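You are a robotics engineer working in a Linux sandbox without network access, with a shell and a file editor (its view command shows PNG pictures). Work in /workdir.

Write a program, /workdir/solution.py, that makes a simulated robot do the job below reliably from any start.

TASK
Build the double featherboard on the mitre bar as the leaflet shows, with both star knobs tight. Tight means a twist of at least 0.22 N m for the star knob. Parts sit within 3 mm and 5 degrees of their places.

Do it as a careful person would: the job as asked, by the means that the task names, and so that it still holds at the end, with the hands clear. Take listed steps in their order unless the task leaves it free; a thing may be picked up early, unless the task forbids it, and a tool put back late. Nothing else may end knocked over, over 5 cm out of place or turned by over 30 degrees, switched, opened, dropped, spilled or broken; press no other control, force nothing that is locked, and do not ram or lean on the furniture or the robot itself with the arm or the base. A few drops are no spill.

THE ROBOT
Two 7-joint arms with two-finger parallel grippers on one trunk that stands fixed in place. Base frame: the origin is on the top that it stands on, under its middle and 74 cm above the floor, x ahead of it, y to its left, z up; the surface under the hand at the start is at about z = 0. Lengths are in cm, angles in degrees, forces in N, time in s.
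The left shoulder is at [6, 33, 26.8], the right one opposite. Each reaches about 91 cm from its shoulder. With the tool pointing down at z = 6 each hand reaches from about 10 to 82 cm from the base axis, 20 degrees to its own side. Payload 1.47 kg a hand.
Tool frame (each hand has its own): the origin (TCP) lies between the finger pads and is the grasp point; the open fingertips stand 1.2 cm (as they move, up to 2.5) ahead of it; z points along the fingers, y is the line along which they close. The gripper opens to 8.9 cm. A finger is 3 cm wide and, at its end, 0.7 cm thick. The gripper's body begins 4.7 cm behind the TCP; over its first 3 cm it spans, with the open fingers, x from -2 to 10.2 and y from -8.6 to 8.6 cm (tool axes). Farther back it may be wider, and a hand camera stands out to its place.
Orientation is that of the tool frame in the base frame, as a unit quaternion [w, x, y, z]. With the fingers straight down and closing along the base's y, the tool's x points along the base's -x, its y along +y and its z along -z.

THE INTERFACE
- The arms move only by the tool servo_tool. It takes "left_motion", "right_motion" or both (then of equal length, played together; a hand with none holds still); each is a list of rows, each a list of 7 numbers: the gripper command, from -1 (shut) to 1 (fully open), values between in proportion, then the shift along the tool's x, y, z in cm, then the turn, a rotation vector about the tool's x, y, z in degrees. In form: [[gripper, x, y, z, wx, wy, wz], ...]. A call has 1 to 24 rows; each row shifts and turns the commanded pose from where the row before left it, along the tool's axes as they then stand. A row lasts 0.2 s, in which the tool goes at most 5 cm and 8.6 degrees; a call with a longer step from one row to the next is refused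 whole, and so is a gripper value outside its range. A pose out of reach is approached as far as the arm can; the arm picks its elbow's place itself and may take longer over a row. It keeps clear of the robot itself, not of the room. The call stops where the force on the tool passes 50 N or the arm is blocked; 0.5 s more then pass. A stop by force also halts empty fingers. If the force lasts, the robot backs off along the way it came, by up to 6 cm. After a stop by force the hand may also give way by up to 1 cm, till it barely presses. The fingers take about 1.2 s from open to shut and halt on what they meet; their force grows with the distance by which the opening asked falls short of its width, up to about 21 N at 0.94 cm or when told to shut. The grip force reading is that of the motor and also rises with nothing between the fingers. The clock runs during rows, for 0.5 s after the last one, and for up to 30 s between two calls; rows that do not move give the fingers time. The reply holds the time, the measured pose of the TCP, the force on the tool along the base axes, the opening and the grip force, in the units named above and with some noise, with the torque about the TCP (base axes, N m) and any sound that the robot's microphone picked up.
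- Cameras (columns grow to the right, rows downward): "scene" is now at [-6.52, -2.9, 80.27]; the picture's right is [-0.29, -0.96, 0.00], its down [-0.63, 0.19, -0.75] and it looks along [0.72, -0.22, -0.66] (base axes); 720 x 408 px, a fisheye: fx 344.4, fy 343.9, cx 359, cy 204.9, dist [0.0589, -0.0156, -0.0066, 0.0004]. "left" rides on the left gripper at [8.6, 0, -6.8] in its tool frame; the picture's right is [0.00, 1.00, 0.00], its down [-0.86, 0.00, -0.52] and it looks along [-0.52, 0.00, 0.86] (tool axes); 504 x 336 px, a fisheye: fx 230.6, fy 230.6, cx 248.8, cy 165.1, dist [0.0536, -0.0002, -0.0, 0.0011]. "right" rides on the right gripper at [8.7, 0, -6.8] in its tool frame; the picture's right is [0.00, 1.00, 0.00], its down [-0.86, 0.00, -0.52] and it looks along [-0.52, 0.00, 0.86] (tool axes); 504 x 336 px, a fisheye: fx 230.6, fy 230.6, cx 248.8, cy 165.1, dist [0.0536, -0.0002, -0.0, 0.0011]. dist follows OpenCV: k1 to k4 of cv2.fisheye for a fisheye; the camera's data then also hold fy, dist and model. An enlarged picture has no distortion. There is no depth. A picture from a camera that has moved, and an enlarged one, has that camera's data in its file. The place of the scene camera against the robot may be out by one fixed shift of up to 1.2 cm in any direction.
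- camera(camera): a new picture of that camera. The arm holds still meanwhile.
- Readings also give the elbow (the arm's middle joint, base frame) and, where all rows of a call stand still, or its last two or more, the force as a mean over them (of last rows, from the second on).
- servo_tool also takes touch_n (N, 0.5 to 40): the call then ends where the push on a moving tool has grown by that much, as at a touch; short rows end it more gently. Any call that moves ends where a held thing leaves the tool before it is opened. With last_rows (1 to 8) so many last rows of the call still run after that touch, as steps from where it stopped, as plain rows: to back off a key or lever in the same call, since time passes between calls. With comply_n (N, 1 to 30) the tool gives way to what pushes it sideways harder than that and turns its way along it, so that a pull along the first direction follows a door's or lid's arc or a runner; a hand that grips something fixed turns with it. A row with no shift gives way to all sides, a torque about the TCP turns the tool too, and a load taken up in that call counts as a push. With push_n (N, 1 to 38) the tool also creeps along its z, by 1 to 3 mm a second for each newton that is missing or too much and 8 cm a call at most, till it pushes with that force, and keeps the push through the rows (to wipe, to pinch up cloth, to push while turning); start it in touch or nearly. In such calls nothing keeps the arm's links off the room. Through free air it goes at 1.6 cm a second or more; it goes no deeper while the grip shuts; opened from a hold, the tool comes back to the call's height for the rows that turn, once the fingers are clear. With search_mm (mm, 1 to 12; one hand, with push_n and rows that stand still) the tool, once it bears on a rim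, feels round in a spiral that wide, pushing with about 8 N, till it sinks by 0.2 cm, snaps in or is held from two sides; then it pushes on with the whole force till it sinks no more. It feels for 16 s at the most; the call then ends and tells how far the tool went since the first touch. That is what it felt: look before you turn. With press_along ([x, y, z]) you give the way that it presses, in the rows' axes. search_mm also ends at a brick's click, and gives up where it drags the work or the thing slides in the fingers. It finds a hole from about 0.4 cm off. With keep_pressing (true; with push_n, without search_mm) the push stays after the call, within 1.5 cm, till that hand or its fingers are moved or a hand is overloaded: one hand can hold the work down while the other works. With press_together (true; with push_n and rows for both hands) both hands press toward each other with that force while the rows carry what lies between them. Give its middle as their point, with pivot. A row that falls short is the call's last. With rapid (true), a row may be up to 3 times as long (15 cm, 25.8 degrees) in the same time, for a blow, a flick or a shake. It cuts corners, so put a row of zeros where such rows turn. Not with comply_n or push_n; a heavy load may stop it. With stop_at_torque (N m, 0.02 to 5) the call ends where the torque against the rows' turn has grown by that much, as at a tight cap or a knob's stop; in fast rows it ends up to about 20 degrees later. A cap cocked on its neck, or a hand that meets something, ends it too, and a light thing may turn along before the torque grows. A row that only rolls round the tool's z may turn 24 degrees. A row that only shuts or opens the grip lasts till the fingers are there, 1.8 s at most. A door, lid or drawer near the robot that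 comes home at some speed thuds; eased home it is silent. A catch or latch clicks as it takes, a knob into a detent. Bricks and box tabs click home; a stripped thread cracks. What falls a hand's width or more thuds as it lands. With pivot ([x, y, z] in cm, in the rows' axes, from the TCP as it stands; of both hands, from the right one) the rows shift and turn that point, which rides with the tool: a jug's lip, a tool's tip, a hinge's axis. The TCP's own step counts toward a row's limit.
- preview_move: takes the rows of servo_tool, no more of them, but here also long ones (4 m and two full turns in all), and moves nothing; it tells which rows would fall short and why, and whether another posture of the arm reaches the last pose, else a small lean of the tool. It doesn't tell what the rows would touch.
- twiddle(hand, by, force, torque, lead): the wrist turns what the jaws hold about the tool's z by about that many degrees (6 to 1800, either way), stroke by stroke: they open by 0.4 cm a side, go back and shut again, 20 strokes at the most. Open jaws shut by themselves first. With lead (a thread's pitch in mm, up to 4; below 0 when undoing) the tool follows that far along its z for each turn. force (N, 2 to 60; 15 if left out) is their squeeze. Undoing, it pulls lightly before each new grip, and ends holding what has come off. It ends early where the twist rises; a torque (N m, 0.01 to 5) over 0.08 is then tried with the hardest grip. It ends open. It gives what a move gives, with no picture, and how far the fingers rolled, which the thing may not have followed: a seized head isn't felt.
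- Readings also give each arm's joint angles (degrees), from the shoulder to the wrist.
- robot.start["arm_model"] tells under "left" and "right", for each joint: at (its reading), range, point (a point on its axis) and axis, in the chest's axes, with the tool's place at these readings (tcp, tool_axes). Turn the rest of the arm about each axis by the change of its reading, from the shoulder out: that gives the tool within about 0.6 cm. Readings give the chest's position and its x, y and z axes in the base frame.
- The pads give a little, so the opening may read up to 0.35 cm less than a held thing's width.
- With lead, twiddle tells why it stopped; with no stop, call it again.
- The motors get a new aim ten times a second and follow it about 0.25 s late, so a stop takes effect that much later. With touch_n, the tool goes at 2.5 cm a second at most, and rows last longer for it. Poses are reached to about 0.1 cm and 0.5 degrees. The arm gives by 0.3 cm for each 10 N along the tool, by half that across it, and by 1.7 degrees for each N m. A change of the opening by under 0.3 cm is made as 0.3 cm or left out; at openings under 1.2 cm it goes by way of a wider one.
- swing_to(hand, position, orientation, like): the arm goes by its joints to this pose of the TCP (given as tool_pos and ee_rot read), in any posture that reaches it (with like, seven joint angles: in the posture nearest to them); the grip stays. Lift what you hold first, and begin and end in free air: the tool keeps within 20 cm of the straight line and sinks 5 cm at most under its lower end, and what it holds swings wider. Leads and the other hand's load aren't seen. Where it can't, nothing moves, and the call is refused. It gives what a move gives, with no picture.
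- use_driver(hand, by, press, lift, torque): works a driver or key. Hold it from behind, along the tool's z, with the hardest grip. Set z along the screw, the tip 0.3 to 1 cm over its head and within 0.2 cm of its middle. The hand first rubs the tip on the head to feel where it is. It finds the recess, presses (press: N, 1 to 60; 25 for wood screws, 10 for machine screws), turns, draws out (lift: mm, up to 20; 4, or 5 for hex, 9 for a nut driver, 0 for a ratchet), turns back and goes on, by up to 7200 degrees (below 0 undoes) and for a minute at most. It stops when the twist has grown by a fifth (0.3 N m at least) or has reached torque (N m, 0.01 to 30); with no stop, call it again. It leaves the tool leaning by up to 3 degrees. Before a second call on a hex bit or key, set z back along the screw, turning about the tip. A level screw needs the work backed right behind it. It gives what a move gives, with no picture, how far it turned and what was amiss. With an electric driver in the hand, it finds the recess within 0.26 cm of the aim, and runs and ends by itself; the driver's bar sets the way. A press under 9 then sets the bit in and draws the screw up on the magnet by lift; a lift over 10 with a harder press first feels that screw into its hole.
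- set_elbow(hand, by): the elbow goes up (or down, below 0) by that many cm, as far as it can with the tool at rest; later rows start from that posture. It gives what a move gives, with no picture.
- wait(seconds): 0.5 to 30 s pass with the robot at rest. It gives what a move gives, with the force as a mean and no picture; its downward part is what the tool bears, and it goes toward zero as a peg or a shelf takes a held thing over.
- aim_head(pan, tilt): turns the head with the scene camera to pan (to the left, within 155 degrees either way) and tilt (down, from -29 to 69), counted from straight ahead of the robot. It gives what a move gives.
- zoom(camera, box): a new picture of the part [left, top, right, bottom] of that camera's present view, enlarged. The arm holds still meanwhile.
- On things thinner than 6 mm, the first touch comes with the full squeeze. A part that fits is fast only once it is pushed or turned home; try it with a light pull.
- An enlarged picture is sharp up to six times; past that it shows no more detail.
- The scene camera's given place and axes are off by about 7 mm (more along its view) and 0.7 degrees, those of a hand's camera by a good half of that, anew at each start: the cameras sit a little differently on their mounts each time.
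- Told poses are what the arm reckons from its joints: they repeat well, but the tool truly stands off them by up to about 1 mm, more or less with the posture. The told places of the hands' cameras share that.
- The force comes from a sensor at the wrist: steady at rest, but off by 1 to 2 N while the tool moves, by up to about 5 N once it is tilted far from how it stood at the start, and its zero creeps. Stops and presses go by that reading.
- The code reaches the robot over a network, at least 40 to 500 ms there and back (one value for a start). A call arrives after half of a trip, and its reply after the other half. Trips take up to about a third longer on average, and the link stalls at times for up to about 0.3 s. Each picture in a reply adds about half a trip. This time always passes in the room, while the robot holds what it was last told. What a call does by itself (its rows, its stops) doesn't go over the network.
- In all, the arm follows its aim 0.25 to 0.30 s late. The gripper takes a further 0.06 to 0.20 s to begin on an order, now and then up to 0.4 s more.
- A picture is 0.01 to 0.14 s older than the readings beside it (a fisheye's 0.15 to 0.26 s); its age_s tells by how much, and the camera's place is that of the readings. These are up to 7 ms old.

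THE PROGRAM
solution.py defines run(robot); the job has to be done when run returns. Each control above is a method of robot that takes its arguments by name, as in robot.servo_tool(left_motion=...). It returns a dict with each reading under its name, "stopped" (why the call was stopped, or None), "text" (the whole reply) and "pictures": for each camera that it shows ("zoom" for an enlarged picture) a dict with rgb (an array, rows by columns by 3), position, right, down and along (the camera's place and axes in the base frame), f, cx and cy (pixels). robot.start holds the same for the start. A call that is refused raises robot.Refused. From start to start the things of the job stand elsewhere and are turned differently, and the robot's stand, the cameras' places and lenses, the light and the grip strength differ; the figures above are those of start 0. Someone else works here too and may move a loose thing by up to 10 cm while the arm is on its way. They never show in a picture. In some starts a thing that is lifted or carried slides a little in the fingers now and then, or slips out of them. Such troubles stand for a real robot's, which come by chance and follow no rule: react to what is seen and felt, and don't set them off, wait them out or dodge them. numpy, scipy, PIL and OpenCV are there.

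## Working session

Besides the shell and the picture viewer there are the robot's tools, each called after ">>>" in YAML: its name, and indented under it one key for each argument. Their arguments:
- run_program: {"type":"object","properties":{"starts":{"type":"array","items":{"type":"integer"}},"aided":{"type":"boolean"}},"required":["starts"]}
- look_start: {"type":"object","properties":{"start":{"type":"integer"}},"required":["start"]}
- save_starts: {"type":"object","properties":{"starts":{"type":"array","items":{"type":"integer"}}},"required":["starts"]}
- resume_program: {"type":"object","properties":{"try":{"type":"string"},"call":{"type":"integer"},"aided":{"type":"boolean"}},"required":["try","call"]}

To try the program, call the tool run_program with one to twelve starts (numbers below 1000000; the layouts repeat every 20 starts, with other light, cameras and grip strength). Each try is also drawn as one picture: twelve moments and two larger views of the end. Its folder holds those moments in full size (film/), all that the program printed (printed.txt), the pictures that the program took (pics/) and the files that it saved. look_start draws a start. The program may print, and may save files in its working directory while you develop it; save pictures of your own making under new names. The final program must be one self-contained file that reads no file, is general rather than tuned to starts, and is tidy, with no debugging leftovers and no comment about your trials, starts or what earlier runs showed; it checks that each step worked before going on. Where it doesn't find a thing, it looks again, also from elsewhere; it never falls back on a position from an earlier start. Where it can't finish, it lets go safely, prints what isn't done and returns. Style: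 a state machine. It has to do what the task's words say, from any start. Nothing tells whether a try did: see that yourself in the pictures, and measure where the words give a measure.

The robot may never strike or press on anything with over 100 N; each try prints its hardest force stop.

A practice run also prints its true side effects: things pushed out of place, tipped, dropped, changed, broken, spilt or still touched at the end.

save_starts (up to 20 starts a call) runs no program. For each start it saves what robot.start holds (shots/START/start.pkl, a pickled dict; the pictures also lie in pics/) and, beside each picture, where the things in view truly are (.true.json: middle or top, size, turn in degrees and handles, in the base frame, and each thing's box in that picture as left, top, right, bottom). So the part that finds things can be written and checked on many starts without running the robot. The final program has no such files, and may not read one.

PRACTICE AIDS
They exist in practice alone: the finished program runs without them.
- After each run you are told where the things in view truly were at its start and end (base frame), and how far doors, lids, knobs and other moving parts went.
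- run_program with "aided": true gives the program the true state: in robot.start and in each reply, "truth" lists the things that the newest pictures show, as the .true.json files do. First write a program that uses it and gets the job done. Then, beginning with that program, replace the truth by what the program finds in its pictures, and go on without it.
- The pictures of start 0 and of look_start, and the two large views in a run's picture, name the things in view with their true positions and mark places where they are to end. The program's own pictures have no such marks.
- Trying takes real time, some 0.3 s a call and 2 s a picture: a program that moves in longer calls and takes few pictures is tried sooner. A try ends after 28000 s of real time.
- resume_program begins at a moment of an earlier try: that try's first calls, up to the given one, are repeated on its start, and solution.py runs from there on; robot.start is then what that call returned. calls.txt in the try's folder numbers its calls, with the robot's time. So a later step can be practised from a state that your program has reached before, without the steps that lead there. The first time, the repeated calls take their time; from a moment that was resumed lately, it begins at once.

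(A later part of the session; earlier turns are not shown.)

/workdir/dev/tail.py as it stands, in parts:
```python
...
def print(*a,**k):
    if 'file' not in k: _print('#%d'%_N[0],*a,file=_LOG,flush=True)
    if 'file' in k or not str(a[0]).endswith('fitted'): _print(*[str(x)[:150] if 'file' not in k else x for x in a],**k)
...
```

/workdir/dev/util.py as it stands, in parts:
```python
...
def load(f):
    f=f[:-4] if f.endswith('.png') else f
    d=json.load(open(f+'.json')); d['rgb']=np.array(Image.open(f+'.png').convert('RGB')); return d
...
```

```bash
cd /workdir && cat src/5_job.py
```

```text
# ---------------------------------------------------------------- the job

THREAD_PITCH_MM = 1.25
KNOB_TORQUE = 0.35
MAX_SETBACKS = 8
CALIBRATION_VIEWS = ((-55, 3, 5), (40, -4, -5), (100, 4, -4), (155, -3, 5), (0, 4, 5), (0, -3, -6))


class Job:
    """The state machine: each state is a method that returns the next one."""

    def __init__(self, robot):
        self.robot = robot
        self.arms = [Arm(robot, "left"), Arm(robot, "right")]
        self.head = Head(robot)
        self.steps = leaflet_steps()
        self.done = 0
        self.setbacks = 0
        self.bar = None
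        self.loose = []
        self.arm = None
        self.part = None
        self.grip = None
        self.sight_error = np.zeros(3)
        self.misses = 0

    @property
    def step(self):
        return self.steps[self.done]

    @property
    def kind(self):
        return self.step.kind

    def run(self):
        state = self.find_bar
        while state:
            try:
                state = state()
            except (Setback, self.robot.Refused) as setback:
                print(f"setback in {state.__name__}: {setback}")
                self.setbacks += 1
                state = self.recover if self.setbacks <= MAX_SETBACKS else self.give_up

    # ---- places

    def work_yaw(self, arm):
        """The fingers close across the bar, with the camera on the inner side."""
        return yaw_of(self.bar) + 90 * arm.outward

    def place_of(self, step, arm):
        return arm.bar @ pose((0, step.y, step.seat))

    def park(self, arm):
        x, y = self.bar[:2, 3]
        place = pointing_down((max(x + 7, 35), y + 27 * arm.outward, 24), 90 * arm.outward)
        if np.linalg.norm(place - arm.aim) > 1.0:
            arm.travel(place)

    def use(self, arm):
        self.park(next(other for other in self.arms if other is not arm))
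        self.arm = arm

    def board_halves(self):
        x, y = self.bar[:2, 3]
        return [(x - 15, y + low, x + 24, y + low + 48) for low in (-45, -3)]

    def loose_in(self, view, kinds, box):
        """The parts of these kinds, and of those that look like them, that are not on the stack."""
        alike = {step.kind for step in self.steps[self.done:]
                 if any(abs(step.kind.radius - kind.radius) < 0.3 for kind in kinds)}
        found = [one for kind in alike
                 for one in sightings(view, kind, box, BOARD_TOP + np.array(kind.rests))]
        fitted = [Sighting(step.kind, self.bar @ pose((0, step.y, step.seat)), 1.0)
                  for step in self.steps[:self.done]]
        return [one for one in distinct(view, found) if one.kind in kinds
                and all(seem_apart(view, one, other) > 1.0 for other in fitted)]

    def obstacles(self):
        """Points on the bar, the stack and the loose parts other than the one in hand."""
        points = [apply(self.bar, polygon(rectangle(2.9, 12.0), 0.8, 0.4)[:, :3])]
        points += [apply(self.bar, segment((0, y, 0), (0, y, STUD_TOP), 0.4)[:, :3]) for y in STUDS]
        things = [(step.kind, self.bar @ pose((0, step.y, step.seat))) for step in self.steps[:self.done]]
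        things += [(one.kind, one.place) for one in self.loose if one is not self.part]
        for kind, place in things:
            points += [apply(place, polygon(kind.outline, z, 0.4)[:, :3]) for z in (0, kind.height)]
        return np.vstack(points)

    def grasp_for(self, arm, part):
        """The tool pose and opening that take the part with the most room round the fingers.

        Close to its shoulder the arm reaches down only if the tool leans.
        """
        kind, place = part.kind, part.place
        x, y, _ = apply(place, (kind.grip_x, 0, 0))
        best = self.work_yaw(arm)
        first = yaw_of(place) + 90 if kind.period else best
        obstacles = self.obstacles()
        for leans in ((0,), (-10, 10), (-20, 20)):
            options = []
            for lean in leans:
                tips = max(place[2, 3] + kind.grip_z, BOARD_TOP + 0.08 + 0.026 * abs(lean))
                for yaw in first + np.arange(0, 360, min(kind.period, 180) or 15):
                    tool = (pointing_down((x, y, tips), yaw) @ pose(turn=(0, lean, 0))
                            @ pose((0, 0, -fingertips(kind.width))))
                    room, extra = max((min(hand_clearance(tool, kind.width + extra, obstacles), 0.6), extra)
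                                      for extra in (1.6, 0.9))
                    options.append((abs(wrapped(yaw - best)) / 400 - room, kind.width + extra, tool))
            for _, opening, tool in sorted(options, key=lambda option: option[0])[:None if lean else 4]:
                if all(arm.posture(at) is not None for at in (tool, at_height(tool, TRAVEL_Z))):
                    return tool, opening
        raise Setback(f"the {kind.name} is out of the {arm.side} arm's reach")

    # ---- states: getting ready

    def find_bar(self):
        """Looks for the mitre bar, with the head turned several ways if need be."""
        box = (12, -32, 52, 32)
        for pan, tilt in ((0, 62), (20, 60), (-20, 60)):
            self.head.turn(pan, tilt)
            found = sightings(self.head.look(box), BAR, box, [BOARD_TOP], slack=1.0)
            if found:
                x, y = found[0].place[:2, 3]
                self.bar = level(x, y, BOARD_TOP, wrapped(yaw_of(found[0].place), 180))
                return self.calibrate
            for arm in self.arms:
                arm.rise(arm.aim[2, 3] + 4)
        raise Setback("the mitre bar is not in sight")

    def calibrate(self):
        """Learns how each hand's camera truly sits, from views of the bar from several sides."""
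        for arm in self.arms:
            if arm.bar is not None:
                continue
            self.use(arm)
            arm.jaws(FULL_OPENING)
            views, bars, cameras = [], [], []
            for turn, x, y in CALIBRATION_VIEWS:
                arm.travel(pointing_down(apply(at_height(self.bar, TRAVEL_Z), (x, y, 0)),
                                         self.work_yaw(arm) + turn * arm.outward))
                view = arm.look(apply(self.bar, BAR.corners), 1.5)
                found = sightings(view, BAR, box_round(self.bar, 4), BOARD_TOP + np.array([-1, 0, 1]), 1.0)
                if found:
                    place = fit([view], BAR, found[0].place, (0.3, 0.3, 0.3, 0.7, 0.7, 1), (0.2, 0.1))[0]
                    views.append(view)
                    bars.append(place @ level(0, 0, 0, 0 if place[:3, 1] @ self.bar[:3, 1] > 0 else 180))
                    cameras.append(inverse(arm.tool) @ view.told)
            if len(views) < 5:
                raise Setback("the hand's camera does not see the mitre bar well")
            mount, bar = mount_from(views, bars)
            for view in views:
                view.pose = view.told @ mount
            bar, change = fit(views, BAR, bar, (0.2, 0.2, 0, 0, 0, 0.3), (0.15, 0.08, 0.05), (0.2,) * 6)
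            if np.median([outline_match(view, BAR, bar) for view in views]) < 0.6:
                raise Setback("the views of the mitre bar do not agree")
            arm.camera = frame(np.mean(cameras, 0)[:3, :3], np.mean(cameras, 0)[:3, 3])
            arm.mount, arm.bar, self.bar = mount @ change, bar, bar
            self.note("calibrated", bar, arm.mount, [outline_match(view, BAR, bar) for view in views])
        return self.survey

    def survey(self):
        """Notes where all loose parts lie, from the head with both arms out of the way."""
        for arm in self.arms:
            self.park(arm)
        self.head.turn(0, 62)
        if not self.done:
            box = box_round(self.bar, 4)
            view = self.head.look(box_round(self.bar, 14))
            for found in sightings(view, BAR, box, [BOARD_TOP], 0.3)[:1]:
                seen = level(*found.place[:3, 3], wrapped(yaw_of(found.place), 180))
                self.head.mount = inverse(view.told) @ self.bar @ inverse(seen) @ view.pose
        self.loose = []
        kinds = {step.kind for step in self.steps[self.done:]}
        for box in self.board_halves():
            self.loose += [one for one in self.loose_in(self.head.look(box), kinds, box) if not any(
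                other.kind is one.kind and apart(one.place, other.place) < 2 for other in self.loose)]
        for one in self.loose:
            self.note(one.kind.name, one.place, one.match, one.tint)
        return self.choose

    # ---- states: fetching a part

    def choose(self):
        """Picks the next part of the leaflet and the arm on its side."""
        if self.done == len(self.steps):
            return self.finish
        known = [one for one in self.loose if one.kind is self.kind]
        if not known:
            return self.search
        best = max(one.match for one in known)
        self.part = min((one for one in known if one.match > best - 0.2),
                        key=lambda one: apart(one.place, self.bar))
        before = self.arm
        side = self.part.place[1, 3] - self.bar[1, 3]
        self.use(self.arms[0 if side > 8 or (side > -8 and self.part.place[1, 3] > 6) else 1])
        if self.arm is not before or not self.done:
            self.measure_studs()
        return self.approach

    def measure_studs(self):
        """Looks at the stack from over the bar and renews this arm's idea of the bar's pose."""
        arm = self.arm
        arm.jaws(FULL_OPENING)
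        capped = [step.y for step in self.steps[:self.done] if step.kind is KNOB]
        over = pointing_down((*arm.bar[:2, 3], 16.0), self.work_yaw(arm))
        if apart(arm.aim, over) < 6 and abs(wrapped(yaw_of(arm.aim) - yaw_of(over))) < 20:
            arm.rise(16.0)
            arm.go(over)
        else:
            arm.travel(over)
        tips = stud_tips(self.step.seat + 1.0, [y for y in STUDS if y not in capped])
        view = arm.look(apply(arm.bar, tips.top[:, :3]), 1.2)
        bar = fit([view], tips, arm.bar, (0.1, 0.1, 0, 0, 0, 0.4), (0.2, 0.1, 0.05, 0.04))[0]
        self.note("studs", bar, outline_match(view, tips, bar))
        if outline_match(view, tips, bar) > 0.45:
            arm.bar = bar

    def search(self):
        """Sweeps the board with the hands' cameras for a part that the head does not see."""
        x, y = self.bar[:2, 3]
        for dx, dy in ((7, 26), (12, 9), (-6, 9), (-6, -9), (12, -9), (7, -26)):
            self.use(self.arms[0 if dy > 0 else 1])
            self.arm.jaws(FULL_OPENING)
            over = pointing_down((x + dx, y + dy, TRAVEL_Z + 4), self.work_yaw(self.arm))
            self.arm.travel(over)
            box = box_round(over, 16)
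            found = self.loose_in(self.arm.look(box_corners(box)), [self.kind], box)
            if found:
                self.loose += found
                return self.choose
        raise Setback(f"no loose {self.kind.name} is in sight")

    def approach(self):
        """Goes over the part and looks at it from high up and from close by."""
        arm, kind, part = self.arm, self.kind, self.part
        arm.jaws(FULL_OPENING)
        arm.travel(at_height(self.grasp_for(arm, part)[0], TRAVEL_Z))
        for margin in (1.5, 12.0):
            far = arm.look(apply(part.place, kind.corners), margin + 1)
            found = self.loose_in(far, [kind], box_round(part.place, margin))
            if found:
                break
        else:
            raise Setback(f"the {kind.name} is no longer where it was")
        seen = min(found, key=lambda one: apart(one.place, part.place))
        moved = apart(seen.place, part.place) > 1.5
        part.place = seen.place
        if moved:
            print(f"the {kind.name} has moved")
            return self.approach
        tool, opening = self.grasp_for(arm, part)
        arm.go(at_height(tool, TRAVEL_Z))
        arm.jaws(opening)
        if arm.move(shifted(tool, 3.5 * UP), 12.0):
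            raise Setback(f"the way down to the {kind.name} is barred")
        near = arm.look(apply(part.place, kind.corners), 0.6)
        spread = (0.3, 0.3, 0.3, 1.0, 1.0, 2.0 if kind.period else 0)
        free = fit([far, near], kind, part.place, spread)[0]
        rest = min(BOARD_TOP + np.array(kind.rests), key=lambda z: abs(z - free[2, 3]))
        spread = (0.2, 0.2, 0, 0, 0, 2.0 if kind.period else 0)
        part.place = fit([far, near], kind, level(*free[:2, 3], rest, yaw_of(free)), spread, (0.1, 0.05))[0]
        self.note("free", free, "level", part.place, outline_match(far, kind, part.place), outline_match(near, kind, part.place))
        if outline_match(near, kind, part.place) < 0.4:
            raise Setback(f"the {kind.name} does not lie as it seemed")
        return self.grasp

    def grasp(self):
        arm, kind = self.arm, self.kind
        tool, opening = self.grasp_for(arm, self.part)
        arm.jaws(opening)
        arm.go(shifted(tool, (kind.height + 0.6) * UP), 6.0)
        if arm.lower(tool[2, 3], 2.0, 4.0) and arm.aim[2, 3] > tool[2, 3] + 0.15:
            raise Setback(f"the fingers met something beside the {kind.name}")
        arm.jaws(0.0)
        if not arm.holds(kind):
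            raise Setback(f"the fingers did not close on the {kind.name}")
        place = self.part.place
        self.grip = inverse(arm.tool) @ place
        self.sight_error = np.zeros(3)
        seen = self.look_in_hand()
        if seen is not None:
            self.sight_error = (seen[:3, 3] - self.grip[:3, 3]) * (1, 0, 1)
        self.misses = 0
        return self.carry

    # ---- states: fitting a part

    def tool_over(self, height):
        """The tool pose that holds the part over its place, its underside at that height."""
        place = at_height(self.place_of(self.step, self.arm), height)
        period = self.kind.period or 5.0
        tools = [place @ level(0, 0, 0, yaw) @ inverse(self.grip) for yaw in np.arange(0, 360, period)]
        return min(tools, key=lambda tool: abs(wrapped(yaw_of(tool) - self.work_yaw(self.arm))))

    def check_hold(self):
        if not self.arm.holds(self.kind):
            raise Setback(f"the {self.kind.name} slipped out of the fingers")

    def carry(self):
        """Lifts the part clear and brings it over the studs."""
        arm = self.arm
        over = self.tool_over(BOARD_TOP + STUD_TOP + 1.5)
        arm.move(shifted(arm.aim, 1.5 * UP), 3.0)
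        self.check_hold()
        arm.move(at_height(arm.aim, over[2, 3]), 8.0)
        self.check_hold()
        arm.move(over, 10.0)
        self.check_hold()
        return self.align

    def look_in_hand(self):
        """The part's pose in the tool's frame as the hand's camera sees it, or None."""
        arm, kind = self.arm, self.kind
        view = arm.look(apply(arm.tool @ self.grip, kind.corners), 0.7)
        self.check_hold()
        tool = arm.tool_in(view)
        seen = held_place(view, kind, tool, shifted(self.grip, self.sight_error))
        self.note("held", self.grip, shifted(inverse(tool) @ seen.place, -self.sight_error), seen.match)
        if seen.match > 0.4:
            return shifted(inverse(tool) @ seen.place, -self.sight_error)
        return None

    def align(self):
        """Measures how the part sits in the fingers now."""
        seen = self.look_in_hand()
        if seen is not None:
            self.grip = seen
        return self.insert

    def underside(self):
        return (self.arm.tool @ self.grip)[2, 3]

    def insert(self):
        """Lowers the part over the studs until it sits on the stack."""
        arm, kind = self.arm, self.kind
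        tip, seat = BOARD_TOP + STUD_TOP, BOARD_TOP + self.step.seat
        arm.move(self.tool_over(tip + 0.5), 3.0)
        self.check_hold()
        touched = arm.move(self.tool_over(max(tip - 0.9, seat - 0.2)), 0.6, touch_n=6.0)
        self.check_hold()
        self.note("entered", self.underside(), arm.value("ft_force"), bool(touched))
        if kind is KNOB:
            return self.screw
        if touched and self.underside() > tip - 0.45:
            arm.servo(np.zeros((3, 6)), push_n=8.0, search_mm=4.0)
            arm.aim = arm.tool
            self.note("search", self.underside(), arm.reading["text"])
            touched = False
        if False:
            arm.move(self.tool_over(tip + 1.0), 3.0)
            self.misses += 1
            if self.misses > 2:
                raise Setback(f"the {kind.name} does not go over the studs")
            return self.align
        if not touched and self.underside() > seat + 0.4:
            touched = arm.move(self.tool_over(seat + 0.3), 2.5, touch_n=8.0)
        if not touched:
            arm.move(self.tool_over(seat - 0.3), 0.4, touch_n=3.0)
        self.note("seated", self.underside() - seat, arm.value("ft_force"))
        return self.release

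    def screw(self):
        arm = self.arm
        for _ in range(3):
            arm.call("twiddle", hand=arm.side, by=1080, lead=THREAD_PITCH_MM, torque=KNOB_TORQUE)
            arm.aim = arm.tool
            self.note("twiddle", self.underside(), arm.reading["stopped"], arm.reading["text"].split("head pan")[1])
        return self.release

    def release(self):
        arm = self.arm
        arm.jaws(self.kind.width + 1.2)
        arm.rise(15.5, 6.0)
        return self.verify

    def verify(self):
        """Looks whether the part lies in its place."""
        arm, kind, step = self.arm, self.kind, self.step
        arm.jaws(FULL_OPENING)
        place = self.place_of(step, arm)
        view = arm.look(apply(place, kind.corners), 0.8)
        found = sightings(view, kind, box_round(place, 0.5), [place[2, 3]], 0.05)
        seen = fit([view], kind, found[0].place if found else place, (0.1, 0.1, 0.05, 0, 0, 1), (0.15, 0.08, 0.05))[0]
        self.note("verify", inverse(place) @ seen, outline_match(view, kind, seen), len(found))
        self.loose.remove(self.part)
        self.done += 1
        self.setbacks = 0
        print(f"{kind.name} fitted")
        if self.done < len(self.steps):
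            self.measure_studs()
        return self.choose

    # ---- states: trouble and the end

    def recover(self):
        if self.arm:
            self.arm.jaws(min(FULL_OPENING, self.arm.opening + 1.2))
            self.arm.rise(TRAVEL_Z, 6.0)
        if self.bar is None:
            return self.find_bar
        return self.calibrate

    def finish(self):
        for arm in self.arms:
            self.park(arm)
        print("the featherboard is built")

    def give_up(self):
        print("not done:", ", ".join(step.kind.name for step in self.steps[self.done:]))

    def note(self, *things):
        pass


def run(robot):
    Job(robot).run()
```

View /workdir/start0/pics/000_scene.png

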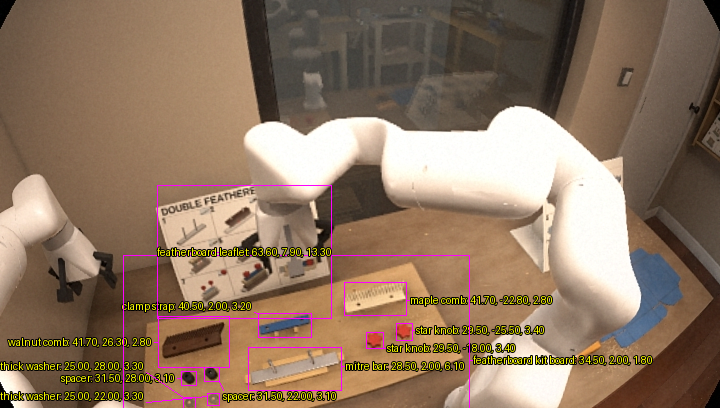

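```bash
cd /workdir && ls runs && ls runs/012_start0 && sed -n '385,520p' runs/012_start0/trace.txt | grep -v truth | cut -c1-260
```

```text
002_start1
003_start0
004_start0
005_start0
006_start0
007_start0
008_start0
008_start14
008_start3
008_start7
009_start0
010_start0
010_start14
010_start3
011_start3
012_start0
012_start14
012_start3
calls.txt
film
film.png
log.txt
pics
printed.txt
solution.py
state.pkl
trace.txt
325 servo_tool left 486.5 [24.98, 21.94, 20.02] F [0.2, -0.4, -0.1] T [0.07, 0.02, -0.01] w 4.03 e 26.99 j4 160.8 j7 -88.0 g 0.0  
326 servo_tool left 488.5 [24.87, 21.97, 8.93] F [0.3, -0.7, 0.2] T [0.11, 0.03, -0.01] w 4.03 e 29.6 j4 174.1 j7 -85.4 g 0.2  
327 servo_tool left 489.7 [24.89, 21.96, 8.97] F [0.3, -0.6, -0.4] T [0.1, 0.03, -0.01] w 4.03 e 29.69 j4 174.2 j7 -85.4 g 0.0  
328 zoom {'camera': 'left', 'box': [212, 150, 267, 197]}
329 servo_tool left 491.1 [24.89, 21.96, 8.97] F [0.3, -0.5, 0.0] T [0.08, 0.03, -0.01] w 4.03 e 29.69 j4 174.2 j7 -85.4 g 0.1  
330 servo_tool left 492.7 [24.86, 21.93, 6.47] F [0.2, -0.6, 0.1] T [0.1, 0.01, -0.02] w 4.03 e 31.41 j4 176.3 j7 -81.3 g 0.1  
331 servo_tool left 494.0 [24.92, 21.9, 5.52] F [0.2, -0.3, -0.3] T [0.05, 0.0, -0.01] w 4.03 e 31.71 j4 176.9 j7 -80.3 g 0.1  
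332 servo_tool left 495.3 [24.91, 21.9, 5.52] F [0.2, -0.3, -0.2] T [0.05, 0.02, -0.01] w 2.39 e 31.7 j4 176.9 j7 -80.3 g 20.3  
333 servo_tool left 496.4 [24.91, 21.9, 5.52] F [0.1, -0.5, 0.0] T [0.07, 0.0, -0.01] w 2.39 e 31.7 j4 176.9 j7 -80.3 g 20.7  
334 zoom {'camera': 'left', 'box': [203, 182, 273, 238]}
335 servo_tool left 498.6 [24.88, 21.92, 7.08] F [-0.1, -0.6, -0.3] T [0.09, -0.03, -0.01] w 2.39 e 32.1 j4 176.2 j7 -79.9 g 21.0  
336 servo_tool left 500.3 [24.88, 21.86, 14.07] F [0.2, -1.0, -0.6] T [0.16, 0.0, -0.01] w 2.39 e 32.69 j4 169.7 j7 -79.3 g 20.5  
337 servo_tool left 503.6 [28.56, -2.55, 14.05] F [-0.1, -0.7, -0.1] T [0.1, -0.03, -0.01] w 2.39 e 27.91 j4 134.8 j7 -37.7 g 21.1  
338 servo_tool left 504.8 [28.56, -2.51, 14.03] F [-0.1, -0.7, 0.0] T [0.11, -0.02, -0.01] w 2.39 e 27.91 j4 134.9 j7 -37.8 g 20.2  
339 zoom {'camera': 'left', 'box': [203, 181, 273, 238]}
340 servo_tool left 506.6 [28.59, -2.58, 13.12] F [0.1, -0.6, -0.1] T [0.1, -0.03, -0.01] w 2.39 e 28.2 j4 135.2 j7 -35.1 g 21.1  
341 servo_tool left 509.8 [28.55, -2.59, 11.64] F [0.1, -0.3, -0.2] T [0.05, -0.01, 0.0] w 2.39 e 28.9 j4 136.0 j7 -30.6 g 21.0  
342 servo_tool left 511.4 [28.59, -2.59, 11.48] F [0.0, -0.6, 0.5] T [0.09, -0.02, -0.01] w 2.39 e 28.9 j4 136.0 j7 -30.0 g 20.9 stopped in row 5 (left hand): the force on the tool changed  
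343 servo_tool left 512.8 [28.59, -2.59, 11.47] F [0.3, -0.5, -0.2] T [0.08, 0.01, -0.01] w 3.6 e 28.9 j4 136.0 j7 -30.0 g 0.1  
344 servo_tool left 514.3 [28.57, -2.54, 15.49] F [0.3, -0.9, -0.1] T [0.13, 0.03, -0.01] w 3.6 e 27.71 j4 133.2 j7 -41.2 g 0.0  
345 servo_tool left 516.0 [28.56, -2.55, 15.47] F [0.0, -0.6, 0.0] T [0.08, 0.0, -0.01] w 8.87 e 27.71 j4 133.2 j7 -41.1 g 0.1  
346 servo_tool left 517.1 [28.56, -2.55, 15.47] F [0.3, -0.7, -0.3] T [0.1, 0.03, -0.01] w 8.87 e 27.71 j4 133.2 j7 -41.1 g 0.0  
347 zoom {'camera': 'left', 'box': [211, 143, 270, 195]}
348 servo_tool left 518.4 [28.56, -2.55, 15.47] F [0.2, -0.7, 0.0] T [0.1, 0.02, -0.01] w 8.87 e 27.71 j4 133.2 j7 -41.1 g 0.1  
349 servo_tool left 519.3 [28.58, -2.57, 15.94] F [0.4, -0.5, -0.3] T [0.08, 0.04, -0.01] w 8.87 e 27.7 j4 132.8 j7 -41.8 g 0.1  
350 servo_tool left 520.4 [28.46, 2.01, 15.97] F [0.0, -0.7, -0.2] T [0.12, -0.03, -0.02] w 8.87 e 28.1 j4 140.3 j7 -52.8 g 0.0  
351 servo_tool left 521.5 [28.48, 1.95, 15.99] F [0.2, -0.8, -0.2] T [0.14, 0.01, -0.02] w 8.87 e 28.11 j4 140.1 j7 -52.6 g 0.0  
352 zoom {'camera': 'left', 'box': [213, 83, 265, 236]}
353 servo_tool left 522.8 [28.48, 1.96, 15.99] F [0.1, -0.8, -0.5] T [0.13, -0.01, -0.02] w 8.87 e 28.11 j4 140.1 j7 -52.6 g 0.1  
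354 servo_tool left 524.3 [28.47, 1.95, 19.95] F [-0.6, -0.4, -0.4] T [0.06, -0.09, -0.01] w 8.87 e 28.29 j4 136.2 j7 -54.4 g 0.0  
355 swing_to left 526.2 [25.52, 28.1, 19.98] F [-0.3, -0.4, -0.3] T [0.06, -0.07, -0.01] w 8.87 e 26.89 j4 161.0 j7 -73.5 g 0.0  
356 servo_tool left 527.1 [25.53, 28.08, 19.98] F [-0.3, -0.5, -0.4] T [0.09, -0.06, -0.02] w 8.87 e 26.9 j4 160.9 j7 -73.5 g 0.1  
357 servo_tool left 528.2 [25.53, 28.08, 19.98] F [-0.3, -0.3, -0.3] T [0.05, -0.06, -0.01] w 8.87 e 26.9 j4 160.9 j7 -73.5 g 0.1  
358 zoom {'camera': 'left', 'box': [210, 59, 277, 121]}
359 servo_tool left 529.9 [25.02, 27.52, 19.97] F [0.2, -0.1, -0.6] T [0.03, 0.0, -0.01] w 8.87 e 27.09 j4 160.8 j7 -72.7 g 0.1  
360 servo_tool left 531.6 [25.06, 27.5, 19.99] F [-0.1, -0.2, -0.3] T [0.04, -0.03, -0.02] w 4.0 e 27.1 j4 160.7 j7 -72.6 g 0.0  
361 servo_tool left 533.3 [24.98, 27.46, 8.93] F [0.1, 0.2, -0.2] T [-0.01, -0.01, 0.0] w 4.0 e 27.79 j4 173.9 j7 -69.2 g 0.0  
362 servo_tool left 534.4 [24.99, 27.45, 8.96] F [-0.3, 0.1, -0.1] T [0.0, -0.06, -0.01] w 4.0 e 27.8 j4 174.0 j7 -69.3 g 0.2  
363 zoom {'camera': 'left', 'box': [212, 146, 266, 189]}
364 servo_tool left 536.1 [24.99, 27.45, 8.96] F [-0.1, 0.1, -0.2] T [0.0, -0.03, -0.01] w 4.0 e 27.8 j4 174.0 j7 -69.3 g 0.1  
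365 servo_tool left 537.7 [25.01, 27.45, 6.41] F [-0.1, 0.1, 0.0] T [-0.01, -0.03, -0.01] w 4.0 e 29.2 j4 176.0 j7 -64.3 g 0.0  
366 servo_tool left 539.0 [25.07, 27.5, 5.51] F [-0.2, -0.2, -0.3] T [0.04, -0.05, -0.02] w 4.0 e 29.4 j4 176.6 j7 -63.1 g 0.1  
367 servo_tool left 540.5 [25.05, 27.5, 5.51] F [-0.2, -0.3, 0.1] T [0.06, -0.04, -0.01] w 2.33 e 29.49 j4 177.0 j7 -62.9 g 21.1  
368 servo_tool left 541.7 [25.05, 27.5, 5.51] F [-0.3, -0.3, 0.3] T [0.07, -0.06, -0.02] w 2.33 e 29.49 j4 177.0 j7 -62.9 g 20.7  
369 zoom {'camera': 'left', 'box': [204, 186, 273, 237]}
370 servo_tool left 543.7 [25.02, 27.46, 7.04] F [0.1, -0.1, -0.2] T [0.02, -0.01, -0.01] w 2.33 e 29.81 j4 175.9 j7 -63.7 g 20.8  
371 servo_tool left 545.6 [24.99, 27.52, 14.08] F [-0.1, 0.0, -0.5] T [0.02, -0.01, -0.01] w 2.33 e 30.4 j4 169.2 j7 -65.6 g 21.3  
372 servo_tool left 548.5 [28.49, 5.99, 14.07] F [-0.2, -0.3, 0.0] T [0.06, -0.04, -0.03] w 2.33 e 28.1 j4 141.5 j7 -45.3 g 21.2  
373 servo_tool left 549.7 [28.5, 6.05, 14.08] F [-0.3, -0.2, -0.1] T [0.04, -0.06, -0.03] w 2.33 e 28.09 j4 141.6 j7 -45.4 g 21.1  
374 zoom {'camera': 'left', 'box': [204, 185, 274, 236]}
375 servo_tool left 551.6 [28.5, 5.99, 13.01] F [-0.1, 0.0, -0.4] T [0.01, -0.04, -0.01] w 2.33 e 28.11 j4 142.0 j7 -44.2 g 20.9  
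376 servo_tool left 554.8 [28.51, 5.98, 11.75] F [-0.5, -0.1, 0.3] T [0.0, -0.02, -0.02] w 2.29 e 27.82 j4 143.0 j7 -43.0 g 20.8  
377 servo_tool left 556.1 [28.52, 5.99, 11.7] F [0.1, -0.1, 0.2] T [0.02, 0.01, -0.02] w 2.29 e 27.81 j4 143.0 j7 -42.9 g 20.9 stopped in row 4 (left hand): the force on the tool changed  
378 servo_tool left 557.5 [28.54, 5.98, 11.68] F [0.0, -0.2, -0.3] T [0.05, -0.02, -0.02] w 3.6 e 27.81 j4 143.0 j7 -42.9 g 0.0  
379 servo_tool left 559.0 [28.53, 5.98, 15.5] F [0.2, -0.1, -0.2] T [0.03, 0.02, -0.01] w 3.6 e 28.19 j4 140.0 j7 -46.9 g 0.1  
380 servo_tool left 560.7 [28.52, 5.96, 15.5] F [0.1, 0.0, -0.1] T [0.01, 0.0, -0.02] w 8.87 e 28.19 j4 140.0 j7 -46.9 g 0.0  
381 servo_tool left 561.9 [28.52, 5.96, 15.5] F [0.0, -0.4, -0.3] T [0.07, -0.02, -0.02] w 8.87 e 28.19 j4 140.0 j7 -46.9 g 0.1  
382 zoom {'camera': 'left', 'box': [211, 137, 271, 186]}
383 servo_tool left 563.1 [28.52, 5.96, 15.5] F [0.2, -0.3, -0.2] T [0.05, 0.01, -0.01] w 8.87 e 28.19 j4 140.0 j7 -46.9 g 0.1  
384 servo_tool left 564.1 [28.5, 6.0, 16.03] F [0.0, -0.1, -0.5] T [0.04, -0.03, -0.02] w 8.87 e 28.2 j4 139.6 j7 -47.3 g 0.1  
385 servo_tool left 565.2 [28.52, 2.03, 16.02] F [0.0, 0.0, -0.1] T [0.0, -0.02, -0.02] w 8.87 e 28.8 j4 140.1 j7 -50.1 g 0.0  
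386 servo_tool left 566.3 [28.51, 2.01, 16.02] F [0.1, -0.2, 0.0] T [0.03, -0.01, -0.02] w 8.87 e 28.8 j4 140.2 j7 -50.2 g 0.0  
387 zoom {'camera': 'left', 'box': [214, 81, 266, 235]}
388 servo_tool left 567.7 [28.44, 1.95, 20.02] F [0.0, -0.2, -0.1] T [0.03, -0.02, -0.03] w 8.87 e 29.32 j4 136.3 j7 -51.5 g 0.0  
389 swing_to left 569.7 [35.32, 29.0, 24.0] F [0.3, -0.6, 0.0] T [0.09, 0.01, -0.01] w 8.87 e 26.9 j4 146.2 j7 -95.7 g 0.0  
390 servo_tool left 570.6 [35.34, 28.96, 24.0] F [0.1, -0.6, -0.1] T [0.1, -0.02, -0.01] w 8.87 e 26.9 j4 146.1 j7 -95.5 g 0.1  
391 servo_tool right 571.5 [35.34, -25.01, 24.04] F [0.2, 0.5, -0.1] T [-0.06, 0.06, -0.01] w 8.87 e -27.0 j4 144.8 j7 -90.3 g 0.0  
392 swing_to right 573.5 [28.4, 2.13, 20.0] F [0.1, 0.7, 0.0] T [-0.05, 0.03, -0.01] w 8.87 e -29.8 j4 130.2 j7 -39.5 g 0.0  
393 servo_tool right 574.6 [28.41, 1.99, 16.01] F [0.3, 0.3, 0.1] T [-0.02, 0.06, -0.01] w 8.87 e -29.3 j4 134.3 j7 -37.9 g 0.1  
394 servo_tool right 575.7 [28.42, 1.99, 16.05] F [0.4, 0.4, 0.0] T [-0.04, 0.07, -0.01] w 8.87 e -29.3 j4 134.4 j7 -38.0 g 0.0  
395 zoom {'camera': 'right', 'box': [216, 80, 272, 241]}
396 servo_tool right 576.9 [28.42, 1.99, 16.05] F [0.2, 0.3, 0.1] T [-0.03, 0.05, 0.0] w 8.87 e -29.3 j4 134.4 j7 -38.0 g 0.1  
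397 servo_tool right 578.2 [28.38, 1.96, 20.01] F [0.3, 0.1, -0.2] T [0.0, 0.07, -0.01] w 8.87 e -29.91 j4 130.8 j7 -40.4 g 0.1  
398 swing_to right 580.0 [29.29, -18.05, 20.04] F [0.3, 0.6, -0.1] T [-0.06, 0.05, -0.01] w 8.87 e -26.71 j4 153.3 j7 -82.7 g 0.1  
399 servo_tool right 580.9 [29.31, -18.0, 20.05] F [0.3, 0.5, -0.3] T [-0.05, 0.06, -0.01] w 8.87 e -26.8 j4 153.1 j7 -82.6 g 0.0  
400 servo_tool right 582.0 [29.31, -18.0, 20.04] F [0.4, 0.5, -0.2] T [-0.04, 0.07, -0.01] w 8.87 e -26.8 j4 153.1 j7 -82.6 g 0.0  
401 zoom {'camera': 'right', 'box': [201, 72, 291, 162]}
402 servo_tool right 583.5 [29.42, -18.0, 20.05] F [0.4, 0.2, -0.4] T [-0.01, 0.08, -0.01] w 8.87 e -26.82 j4 153.2 j7 -83.4 g 0.0  
403 servo_tool right 585.0 [29.41, -17.92, 20.04] F [0.3, 0.1, -0.3] T [0.0, 0.06, 0.0] w 5.08 e -26.9 j4 153.1 j7 -83.2 g 0.0  
404 servo_tool right 586.7 [29.32, -17.96, 8.97] F [0.5, 0.4, -0.2] T [-0.04, 0.09, -0.01] w 5.08 e -26.79 j4 163.9 j7 -83.5 g 0.1  
405 servo_tool right 587.8 [29.34, -17.95, 9.0] F [0.4, 0.4, -0.1] T [-0.03, 0.07, -0.01] w 5.08 e -26.79 j4 163.9 j7 -83.6 g 0.0  
406 zoom {'camera': 'right', 'box': [201, 131, 290, 224]}
407 servo_tool right 589.2 [29.34, -17.95, 9.0] F [0.4, 0.5, -0.1] T [-0.05, 0.08, -0.01] w 5.08 e -26.79 j4 163.9 j7 -83.6 g 0.0  
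408 servo_tool right 590.1 [29.34, -17.94, 9.0] F [0.4, 0.3, -0.1] T [-0.02, 0.08, -0.01] w 5.08 e -26.69 j4 163.7 j7 -82.5 g 0.0  
409 servo_tool right 592.6 [29.38, -17.9, 5.59] F [0.4, 0.5, -0.1] T [-0.07, 0.08, 0.0] w 5.08 e -26.41 j4 165.2 j7 -82.2 g 0.1  
410 servo_tool right 594.1 [29.39, -17.95, 5.6] F [0.2, 0.4, -0.1] T [-0.05, 0.06, -0.01] w 3.53 e -26.5 j4 165.4 j7 -82.6 g 21.2  
411 servo_tool right 595.2 [29.39, -17.95, 5.6] F [0.1, 0.5, 0.0] T [-0.06, 0.05, 0.0] w 3.53 e -26.5 j4 165.4 j7 -82.6 g 20.5  
412 zoom {'camera': 'right', 'box': [185, 157, 301, 276]}
413 servo_tool right 597.2 [29.32, -17.98, 7.09] F [0.3, 0.3, -0.7] T [-0.03, 0.06, -0.01] w 3.53 e -26.6 j4 164.9 j7 -83.0 g 21.1  
414 servo_tool right 599.3 [29.38, -17.91, 15.28] F [0.2, 0.5, -0.6] T [-0.05, 0.04, 0.0] w 3.53 e -26.82 j4 158.6 j7 -82.9 g 20.5  
415 servo_tool right 601.6 [28.47, -2.42, 15.29] F [0.3, 0.0, -0.7] T [0.01, 0.05, -0.01] w 3.53 e -24.99 j4 140.6 j7 -62.0 g 21.0  
416 servo_tool right 602.7 [28.45, -2.38, 15.29] F [0.3, 0.3, -0.4] T [-0.03, 0.06, -0.01] w 3.53 e -25.01 j4 140.6 j7 -61.9 g 20.8  
417 zoom {'camera': 'right', 'box': [185, 158, 301, 276]}
418 servo_tool right 604.8 [28.47, -2.86, 14.09] F [0.4, 0.4, -0.4] T [-0.04, 0.08, 0.0] w 3.53 e -25.41 j4 143.4 j7 -64.1 g 21.0  
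419 servo_tool right 606.8 [28.54, -2.8, 13.77] F [0.0, 0.6, 0.4] T [-0.06, 0.08, -0.01] w 3.53 e -25.3 j4 143.5 j7 -63.9 g 21.4 stopped in row 6 (right hand): the force on the tool changed 
420 twiddle right 673.6 [28.59, -2.67, 13.32] F [0.4, 0.6, -0.2] T [-0.08, 0.08, -0.01] w 5.33 e -28.71 j4 144.4 j7 118.0 g 0.1  ['fingers rolled: 1070.0', 'strokes: 7']
421 twiddle right 739.1 [28.57, -2.68, 13.17] F [0.4, 0.6, -0.4] T [-0.08, 0.09, 0.0] w 5.24 e -27.41 j4 144.1 j7 175.7 g 0.0  ['fingers rolled: 960.0', 'strokes: 6']
422 twiddle right 760.9 [28.45, -2.56, 13.21] F [0.6, 0.5, -0.3] T [-0.07, 0.1, 0.0] w 5.33 e -30.8 j4 145.1 j7 16.6 g 0.0 the twist at the wrist rose to the torque asked for ['fingers rolled: 1.0', 'strokes: 2']
423 servo_tool right 762.0 [28.45, -2.56, 13.2] F [0.4, 0.5, -0.2] T [-0.05, 0.09, 0.0] w 4.71 e -30.8 j4 145.1 j7 16.6 g 0.1  
424 servo_tool right 763.1 [28.38, -2.51, 15.49] F [0.4, 0.5, -0.3] T [-0.06, 0.08, 0.0] w 4.71 e -31.5 j4 143.4 j7 15.4 g 0.0  
425 servo_tool right 764.8 [28.38, -2.51, 15.49] F [0.5, 0.6, -0.4] T [-0.06, 0.09, 0.0] w 8.87 e -31.5 j4 143.3 j7 15.4 g 0.1  
426 servo_tool right 766.0 [28.37, -2.51, 15.49] F [0.5, 0.4, -0.3] T [-0.05, 0.1, 0.0] w 8.87 e -31.5 j4 143.3 j7 15.4 g 0.0  
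427 zoom {'camera': 'right', 'box': [194, 137, 293, 240]}
428 servo_tool right 767.3 [28.38, -2.51, 15.49] F [0.5, 0.6, -0.4] T [-0.07, 0.1, 0.0] w 8.87 e -31.5 j4 143.3 j7 15.4 g 0.1  
429 servo_tool right 768.5 [28.45, -2.53, 20.02] F [0.3, 0.5, -0.4] T [-0.06, 0.08, -0.01] w 8.87 e -32.39 j4 138.9 j7 14.0 g 0.1  
430 swing_to right 770.6 [28.42, 2.06, 20.0] F [0.2, 0.4, -0.4] T [-0.03, 0.06, -0.01] w 8.87 e -29.9 j4 130.5 j7 -39.7 g 0.1  
431 servo_tool right 771.7 [28.36, 2.04, 16.01] F [0.5, 0.6, -0.1] T [-0.07, 0.1, 0.0] w 8.87 e -29.41 j4 134.6 j7 -38.2 g 0.1  
432 servo_tool right 772.8 [28.36, 2.03, 16.04] F [0.5, 0.4, -0.2] T [-0.05, 0.11, 0.0] w 8.87 e -29.41 j4 134.7 j7 -38.2 g 0.0  
433 zoom {'camera': 'right', 'box': [218, 81, 273, 134]}
434 servo_tool right 774.0 [28.36, 2.03, 16.03] F [0.5, 0.5, -0.2] T [-0.06, 0.1, 0.0] w 8.87 e -29.41 j4 134.6 j7 -38.2 g 0.1  
435 servo_tool right 775.2 [28.36, 1.97, 20.05] F [0.3, 0.4, -0.5] T [-0.04, 0.07, -0.02] w 8.87 e -30.0 j4 131.0 j7 -40.6 g 0.1  
436 swing_to right 777.2 [29.36, -25.61, 20.04] F [0.4, 0.5, -0.3] T [-0.06, 0.09, 0.0] w 8.87 e -27.29 j4 158.5 j7 -91.4 g 0.1  
437 servo_tool right 778.1 [29.39, -25.58, 20.04] F [0.3, 0.6, -0.3] T [-0.06, 0.08, -0.01] w 8.87 e -27.3 j4 158.4 j7 -91.2 g 0.1  
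438 servo_tool right 779.2 [29.39, -25.58, 20.04] F [0.3, 0.6, -0.2] T [-0.06, 0.07, 0.0] w 8.87 e -27.3 j4 158.4 j7 -91.2 g 0.1  
439 zoom {'camera': 'right', 'box': [200, 73, 290, 162]}
440 servo_tool right 780.6 [29.4, -25.47, 20.05] F [0.5, 0.7, -0.2] T [-0.08, 0.11, 0.01] w 8.87 e -27.3 j4 158.4 j7 -91.1 g 0.2  
441 servo_tool right 782.4 [29.4, -25.47, 20.04] F [0.5, 0.8, -0.3] T [-0.09, 0.1, 0.01] w 5.15 e -27.3 j4 158.4 j7 -91.1 g 0.0  
```

```bash
cd /workdir && python3 -c "
import pickle,glob
s=pickle.load(open(sorted(glob.glob('shots/*/start.pkl'))[0],'rb'))
print(s['arm_model']['right']['range'])
"; grep -n "fitted\|setback\|moved" runs/012_start*/log.txt | head -50; sed -n '1,2000p' runs/012_start0/trace.txt | grep -v truth | awk '$1>=222 && $1<=290' | cut -c1-170 | grep -v zoom | awk '{print $1,$2,$3,$5,$6,$7,$17,$18,$19,$20,$21,$22,$23,$24,$27,$28,$29,$30}' | head -60; cat dev/ed.py
```

```text
[[-175.0, 175.0], [-116.0, 118.0], [-175.0, 175.0], [-3.0, 181.0], [-175.0, 175.0], [-95.0, 178.0], [-175.0, 175.0]]
runs/012_start0/log.txt:19:#100 walnut comb fitted
runs/012_start0/log.txt:27:#136 spacer fitted
runs/012_start0/log.txt:35:#172 spacer fitted
runs/012_start0/log.txt:40:#204 setback in carry: the maple comb slipped out of the fingers
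runs/012_start0/log.txt:49:#230 setback in carry: the maple comb slipped out of the fingers
runs/012_start0/log.txt:62:#268 maple comb fitted
runs/012_start0/log.txt:70:#304 clamp strap fitted
runs/012_start0/log.txt:79:#347 thick washer fitted
runs/012_start0/log.txt:87:#382 thick washer fitted
runs/012_start0/log.txt:98:#427 star knob fitted
runs/012_start0/log.txt:108:#465 star knob fitted
runs/012_start14/log.txt:19:#100 walnut comb fitted
runs/012_start14/log.txt:27:#136 spacer fitted
runs/012_start14/log.txt:35:#172 spacer fitted
runs/012_start14/log.txt:39:#196 setback in approach: the maple comb does not lie as it seemed
runs/012_start14/log.txt:52:#234 maple comb fitted
runs/012_start14/log.txt:60:#270 clamp strap fitted
runs/012_start14/log.txt:70:#314 thick washer fitted
runs/012_start14/log.txt:78:#349 thick washer fitted
runs/012_start14/log.txt:89:#394 star knob fitted
runs/012_start14/log.txt:92:#411 setback in approach: the star knob does not lie as it seemed
runs/012_start14/log.txt:95:#429 setback in approach: the star knob does not lie as it seemed
runs/012_start14/log.txt:98:#447 setback in approach: the star knob does not lie as it seemed
runs/012_start14/log.txt:103:#477 setback in insert: the star knob slipped out of the fingers
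runs/012_start14/log.txt:106:#497 setback in approach: the star knob does not lie as it seemed
runs/012_start14/log.txt:109:#517 setback in approach: the star knob does not lie as it seemed
runs/012_start14/log.txt:112:#537 setback in approach: the star knob does not lie as it seemed
runs/012_start14/log.txt:115:#557 setback in approach: the star knob does not lie as it seemed
runs/012_start14/log.txt:118:#577 setback in approach: the star knob does not lie as it seemed
runs/012_start3/log.txt:19:#100 walnut comb fitted
runs/012_start3/log.txt:27:#136 spacer fitted
runs/012_start3/log.txt:35:#172 spacer fitted
runs/012_start3/log.txt:44:#216 maple comb fitted
runs/012_start3/log.txt:53:#260 clamp strap fitted
runs/012_start3/log.txt:61:#294 thick washer fitted
runs/012_start3/log.txt:69:#329 thick washer fitted
runs/012_start3/log.txt:80:#374 star knob fitted
runs/012_start3/log.txt:83:#391 setback in approach: the star knob does not lie as it seemed
runs/012_start3/log.txt:93:#430 star knob fitted
223 servo_tool right [41.54, -22.23, 7.77] 7.19 e -30.2 j4 148.2 j7 -74.4 g    
224 servo_tool right [41.58, -22.2, 6.62] 7.19 e -31.1 j4 148.5 j7 -71.3 g    
225 servo_tool right [41.54, -22.15, 4.34] 7.19 e -32.89 j4 149.0 j7 -64.2 g    
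226 servo_tool right [41.56, -22.17, 4.36] 5.61 e -32.9 j4 149.0 j7 -64.6 g    
227 servo_tool right [41.56, -22.17, 4.36] 5.61 e -32.9 j4 149.0 j7 -64.6 g    
229 servo_tool right [41.61, -22.16, 5.87] 5.61 e -31.69 j4 148.7 j7 -69.4 g    
230 servo_tool right [41.57, -22.16, 6.2] 2.94 e -31.4 j4 148.7 j7 -70.5 g in row 1 (right
231 servo_tool right [41.56, -22.18, 6.21] 4.12 e -31.4 j4 148.6 j7 -70.6 g    
232 servo_tool right [41.59, -22.18, 20.0] 4.12 e -26.3 j4 138.4 j7 -84.8 g    
233 swing_to right [35.32, -25.09, 24.02] 4.12 e -25.02 j4 144.8 j7 -93.5 g    
234 servo_tool right [35.3, -25.06, 24.03] 4.12 e -25.0 j4 144.6 j7 -93.4 g    
235 aim_head right [35.3, -25.06, 24.03] 4.12 e -25.0 j4 144.6 j7 -93.4 g    
236 camera {'camera':               
239 servo_tool right [35.3, -25.06, 24.02] 8.87 e -25.0 j4 144.6 j7 -93.4 g    
240 swing_to right [41.39, -22.2, 20.05] 8.87 e -26.69 j4 138.6 j7 -84.1 g    
241 servo_tool right [41.39, -22.21, 20.05] 8.87 e -26.69 j4 138.8 j7 -84.2 g    
242 servo_tool right [41.39, -22.21, 20.05] 8.87 e -26.69 j4 138.8 j7 -84.2 g    
244 servo_tool right [41.43, -22.09, 20.01] 8.87 e -26.38 j4 139.0 j7 -84.6 g    
245 servo_tool right [41.41, -22.21, 20.03] 7.19 e -26.38 j4 139.0 j7 -84.8 g    
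246 servo_tool right [41.49, -22.08, 7.7] 7.19 e -30.29 j4 148.5 j7 -74.2 g    
247 servo_tool right [41.5, -22.11, 7.74] 7.19 e -30.31 j4 148.6 j7 -74.3 g    
249 servo_tool right [41.5, -22.1, 7.73] 7.19 e -30.31 j4 148.6 j7 -74.3 g    
250 servo_tool right [41.5, -22.12, 6.52] 7.19 e -31.1 j4 149.0 j7 -71.4 g    
251 servo_tool right [41.5, -22.11, 4.35] 7.19 e -32.69 j4 149.4 j7 -64.8 g    
252 servo_tool right [41.47, -22.06, 4.38] 5.61 e -32.72 j4 149.5 j7 -65.8 g    
253 servo_tool right [41.47, -22.06, 4.38] 5.61 e -32.72 j4 149.5 j7 -65.8 g    
255 servo_tool right [41.48, -22.04, 5.9] 5.61 e -31.5 j4 149.2 j7 -70.4 g    
256 servo_tool right [41.48, -22.11, 14.09] 5.61 e -27.29 j4 144.6 j7 -83.4 g    
257 servo_tool right [29.59, 2.0, 14.24] 5.61 e -25.6 j4 134.4 j7 -48.5 g    
258 servo_tool right [29.58, 1.97, 14.22] 5.61 e -25.6 j4 134.5 j7 -48.6 g    
260 servo_tool right [29.69, 2.04, 13.56] 5.61 e -25.4 j4 134.1 j7 -46.8 g    
261 servo_tool right [29.67, 2.04, 12.11] 5.61 e -24.99 j4 135.1 j7 -46.2 g    
262 servo_tool right [29.63, 2.02, 9.74] 5.61 e -23.3 j4 136.2 j7 -49.2 g    
263 servo_tool right [29.65, 2.03, 9.49] 5.61 e -22.99 j4 136.2 j7 -49.7 g in row 7 (right
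264 servo_tool right [29.65, 2.03, 9.49] 6.85 e -22.99 j4 136.2 j7 -49.7 g    
265 servo_tool right [29.7, 1.99, 15.48] 6.85 e -25.91 j4 132.8 j7 -47.6 g    
266 servo_tool right [29.62, 1.99, 15.48] 8.87 e -26.0 j4 132.7 j7 -47.5 g    
267 servo_tool right [29.62, 2.0, 15.48] 8.87 e -26.0 j4 132.7 j7 -47.5 g    
269 servo_tool right [29.62, 2.0, 15.48] 8.87 e -26.0 j4 132.7 j7 -47.5 g    
270 servo_tool right [29.63, 2.06, 15.97] 8.87 e -25.98 j4 132.1 j7 -47.8 g    
271 servo_tool right [28.47, 1.99, 15.97] 8.87 e -26.09 j4 133.8 j7 -48.9 g    
272 servo_tool right [28.46, 2.02, 15.98] 8.87 e -26.11 j4 133.7 j7 -48.9 g    
274 servo_tool right [28.46, 2.01, 15.98] 8.87 e -26.1 j4 133.7 j7 -48.9 g    
275 servo_tool right [28.42, 2.0, 20.0] 8.87 e -26.5 j4 130.0 j7 -50.6 g    
276 swing_to right [40.8, 1.89, 20.02] 8.87 e -26.39 j4 114.6 j7 -47.2 g    
277 servo_tool right [40.78, 1.87, 19.99] 8.87 e -26.5 j4 114.7 j7 -47.2 g    
278 servo_tool right [40.78, 1.87, 19.99] 8.87 e -26.5 j4 114.7 j7 -47.2 g    
280 servo_tool right [40.37, 1.97, 20.01] 8.87 e -26.6 j4 115.2 j7 -46.6 g    
281 servo_tool right [40.37, 1.96, 20.0] 4.03 e -26.6 j4 115.2 j7 -46.6 g    
282 servo_tool right [40.38, 1.98, 8.83] 4.03 e -22.31 j4 122.7 j7 -50.0 g    
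283 servo_tool right [40.38, 1.98, 8.84] 4.03 e -22.31 j4 122.7 j7 -50.0 g    
285 servo_tool right [40.38, 1.98, 8.84] 4.03 e -22.31 j4 122.7 j7 -50.0 g    
286 servo_tool right [40.38, 1.87, 6.84] 4.03 e -21.1 j4 123.3 j7 -51.8 g    
287 servo_tool right [40.38, 1.92, 5.45] 4.03 e -20.41 j4 123.6 j7 -52.5 g    
288 servo_tool right [40.37, 1.92, 5.46] 2.39 e -20.41 j4 123.6 j7 -52.4 g    
289 servo_tool right [40.37, 1.92, 5.46] 2.39 e -20.41 j4 123.6 j7 -52.4 g    

def sub(path, pairs):
    path='/workdir/src/'+path
    s=open(path).read()
    for a,b in pairs:
        assert s.count(a)==1,(a,s.count(a))
        s=s.replace(a,b)
    open(path,'w').write(s)
def between(path,a,b,new):
    path='/workdir/src/'+path
    s=open(path).read(); assert s.count(a)==1,a; i=s.index(a); j=s.index(b,i); open(path,'w').write(s[:i]+new+s[j:])
```

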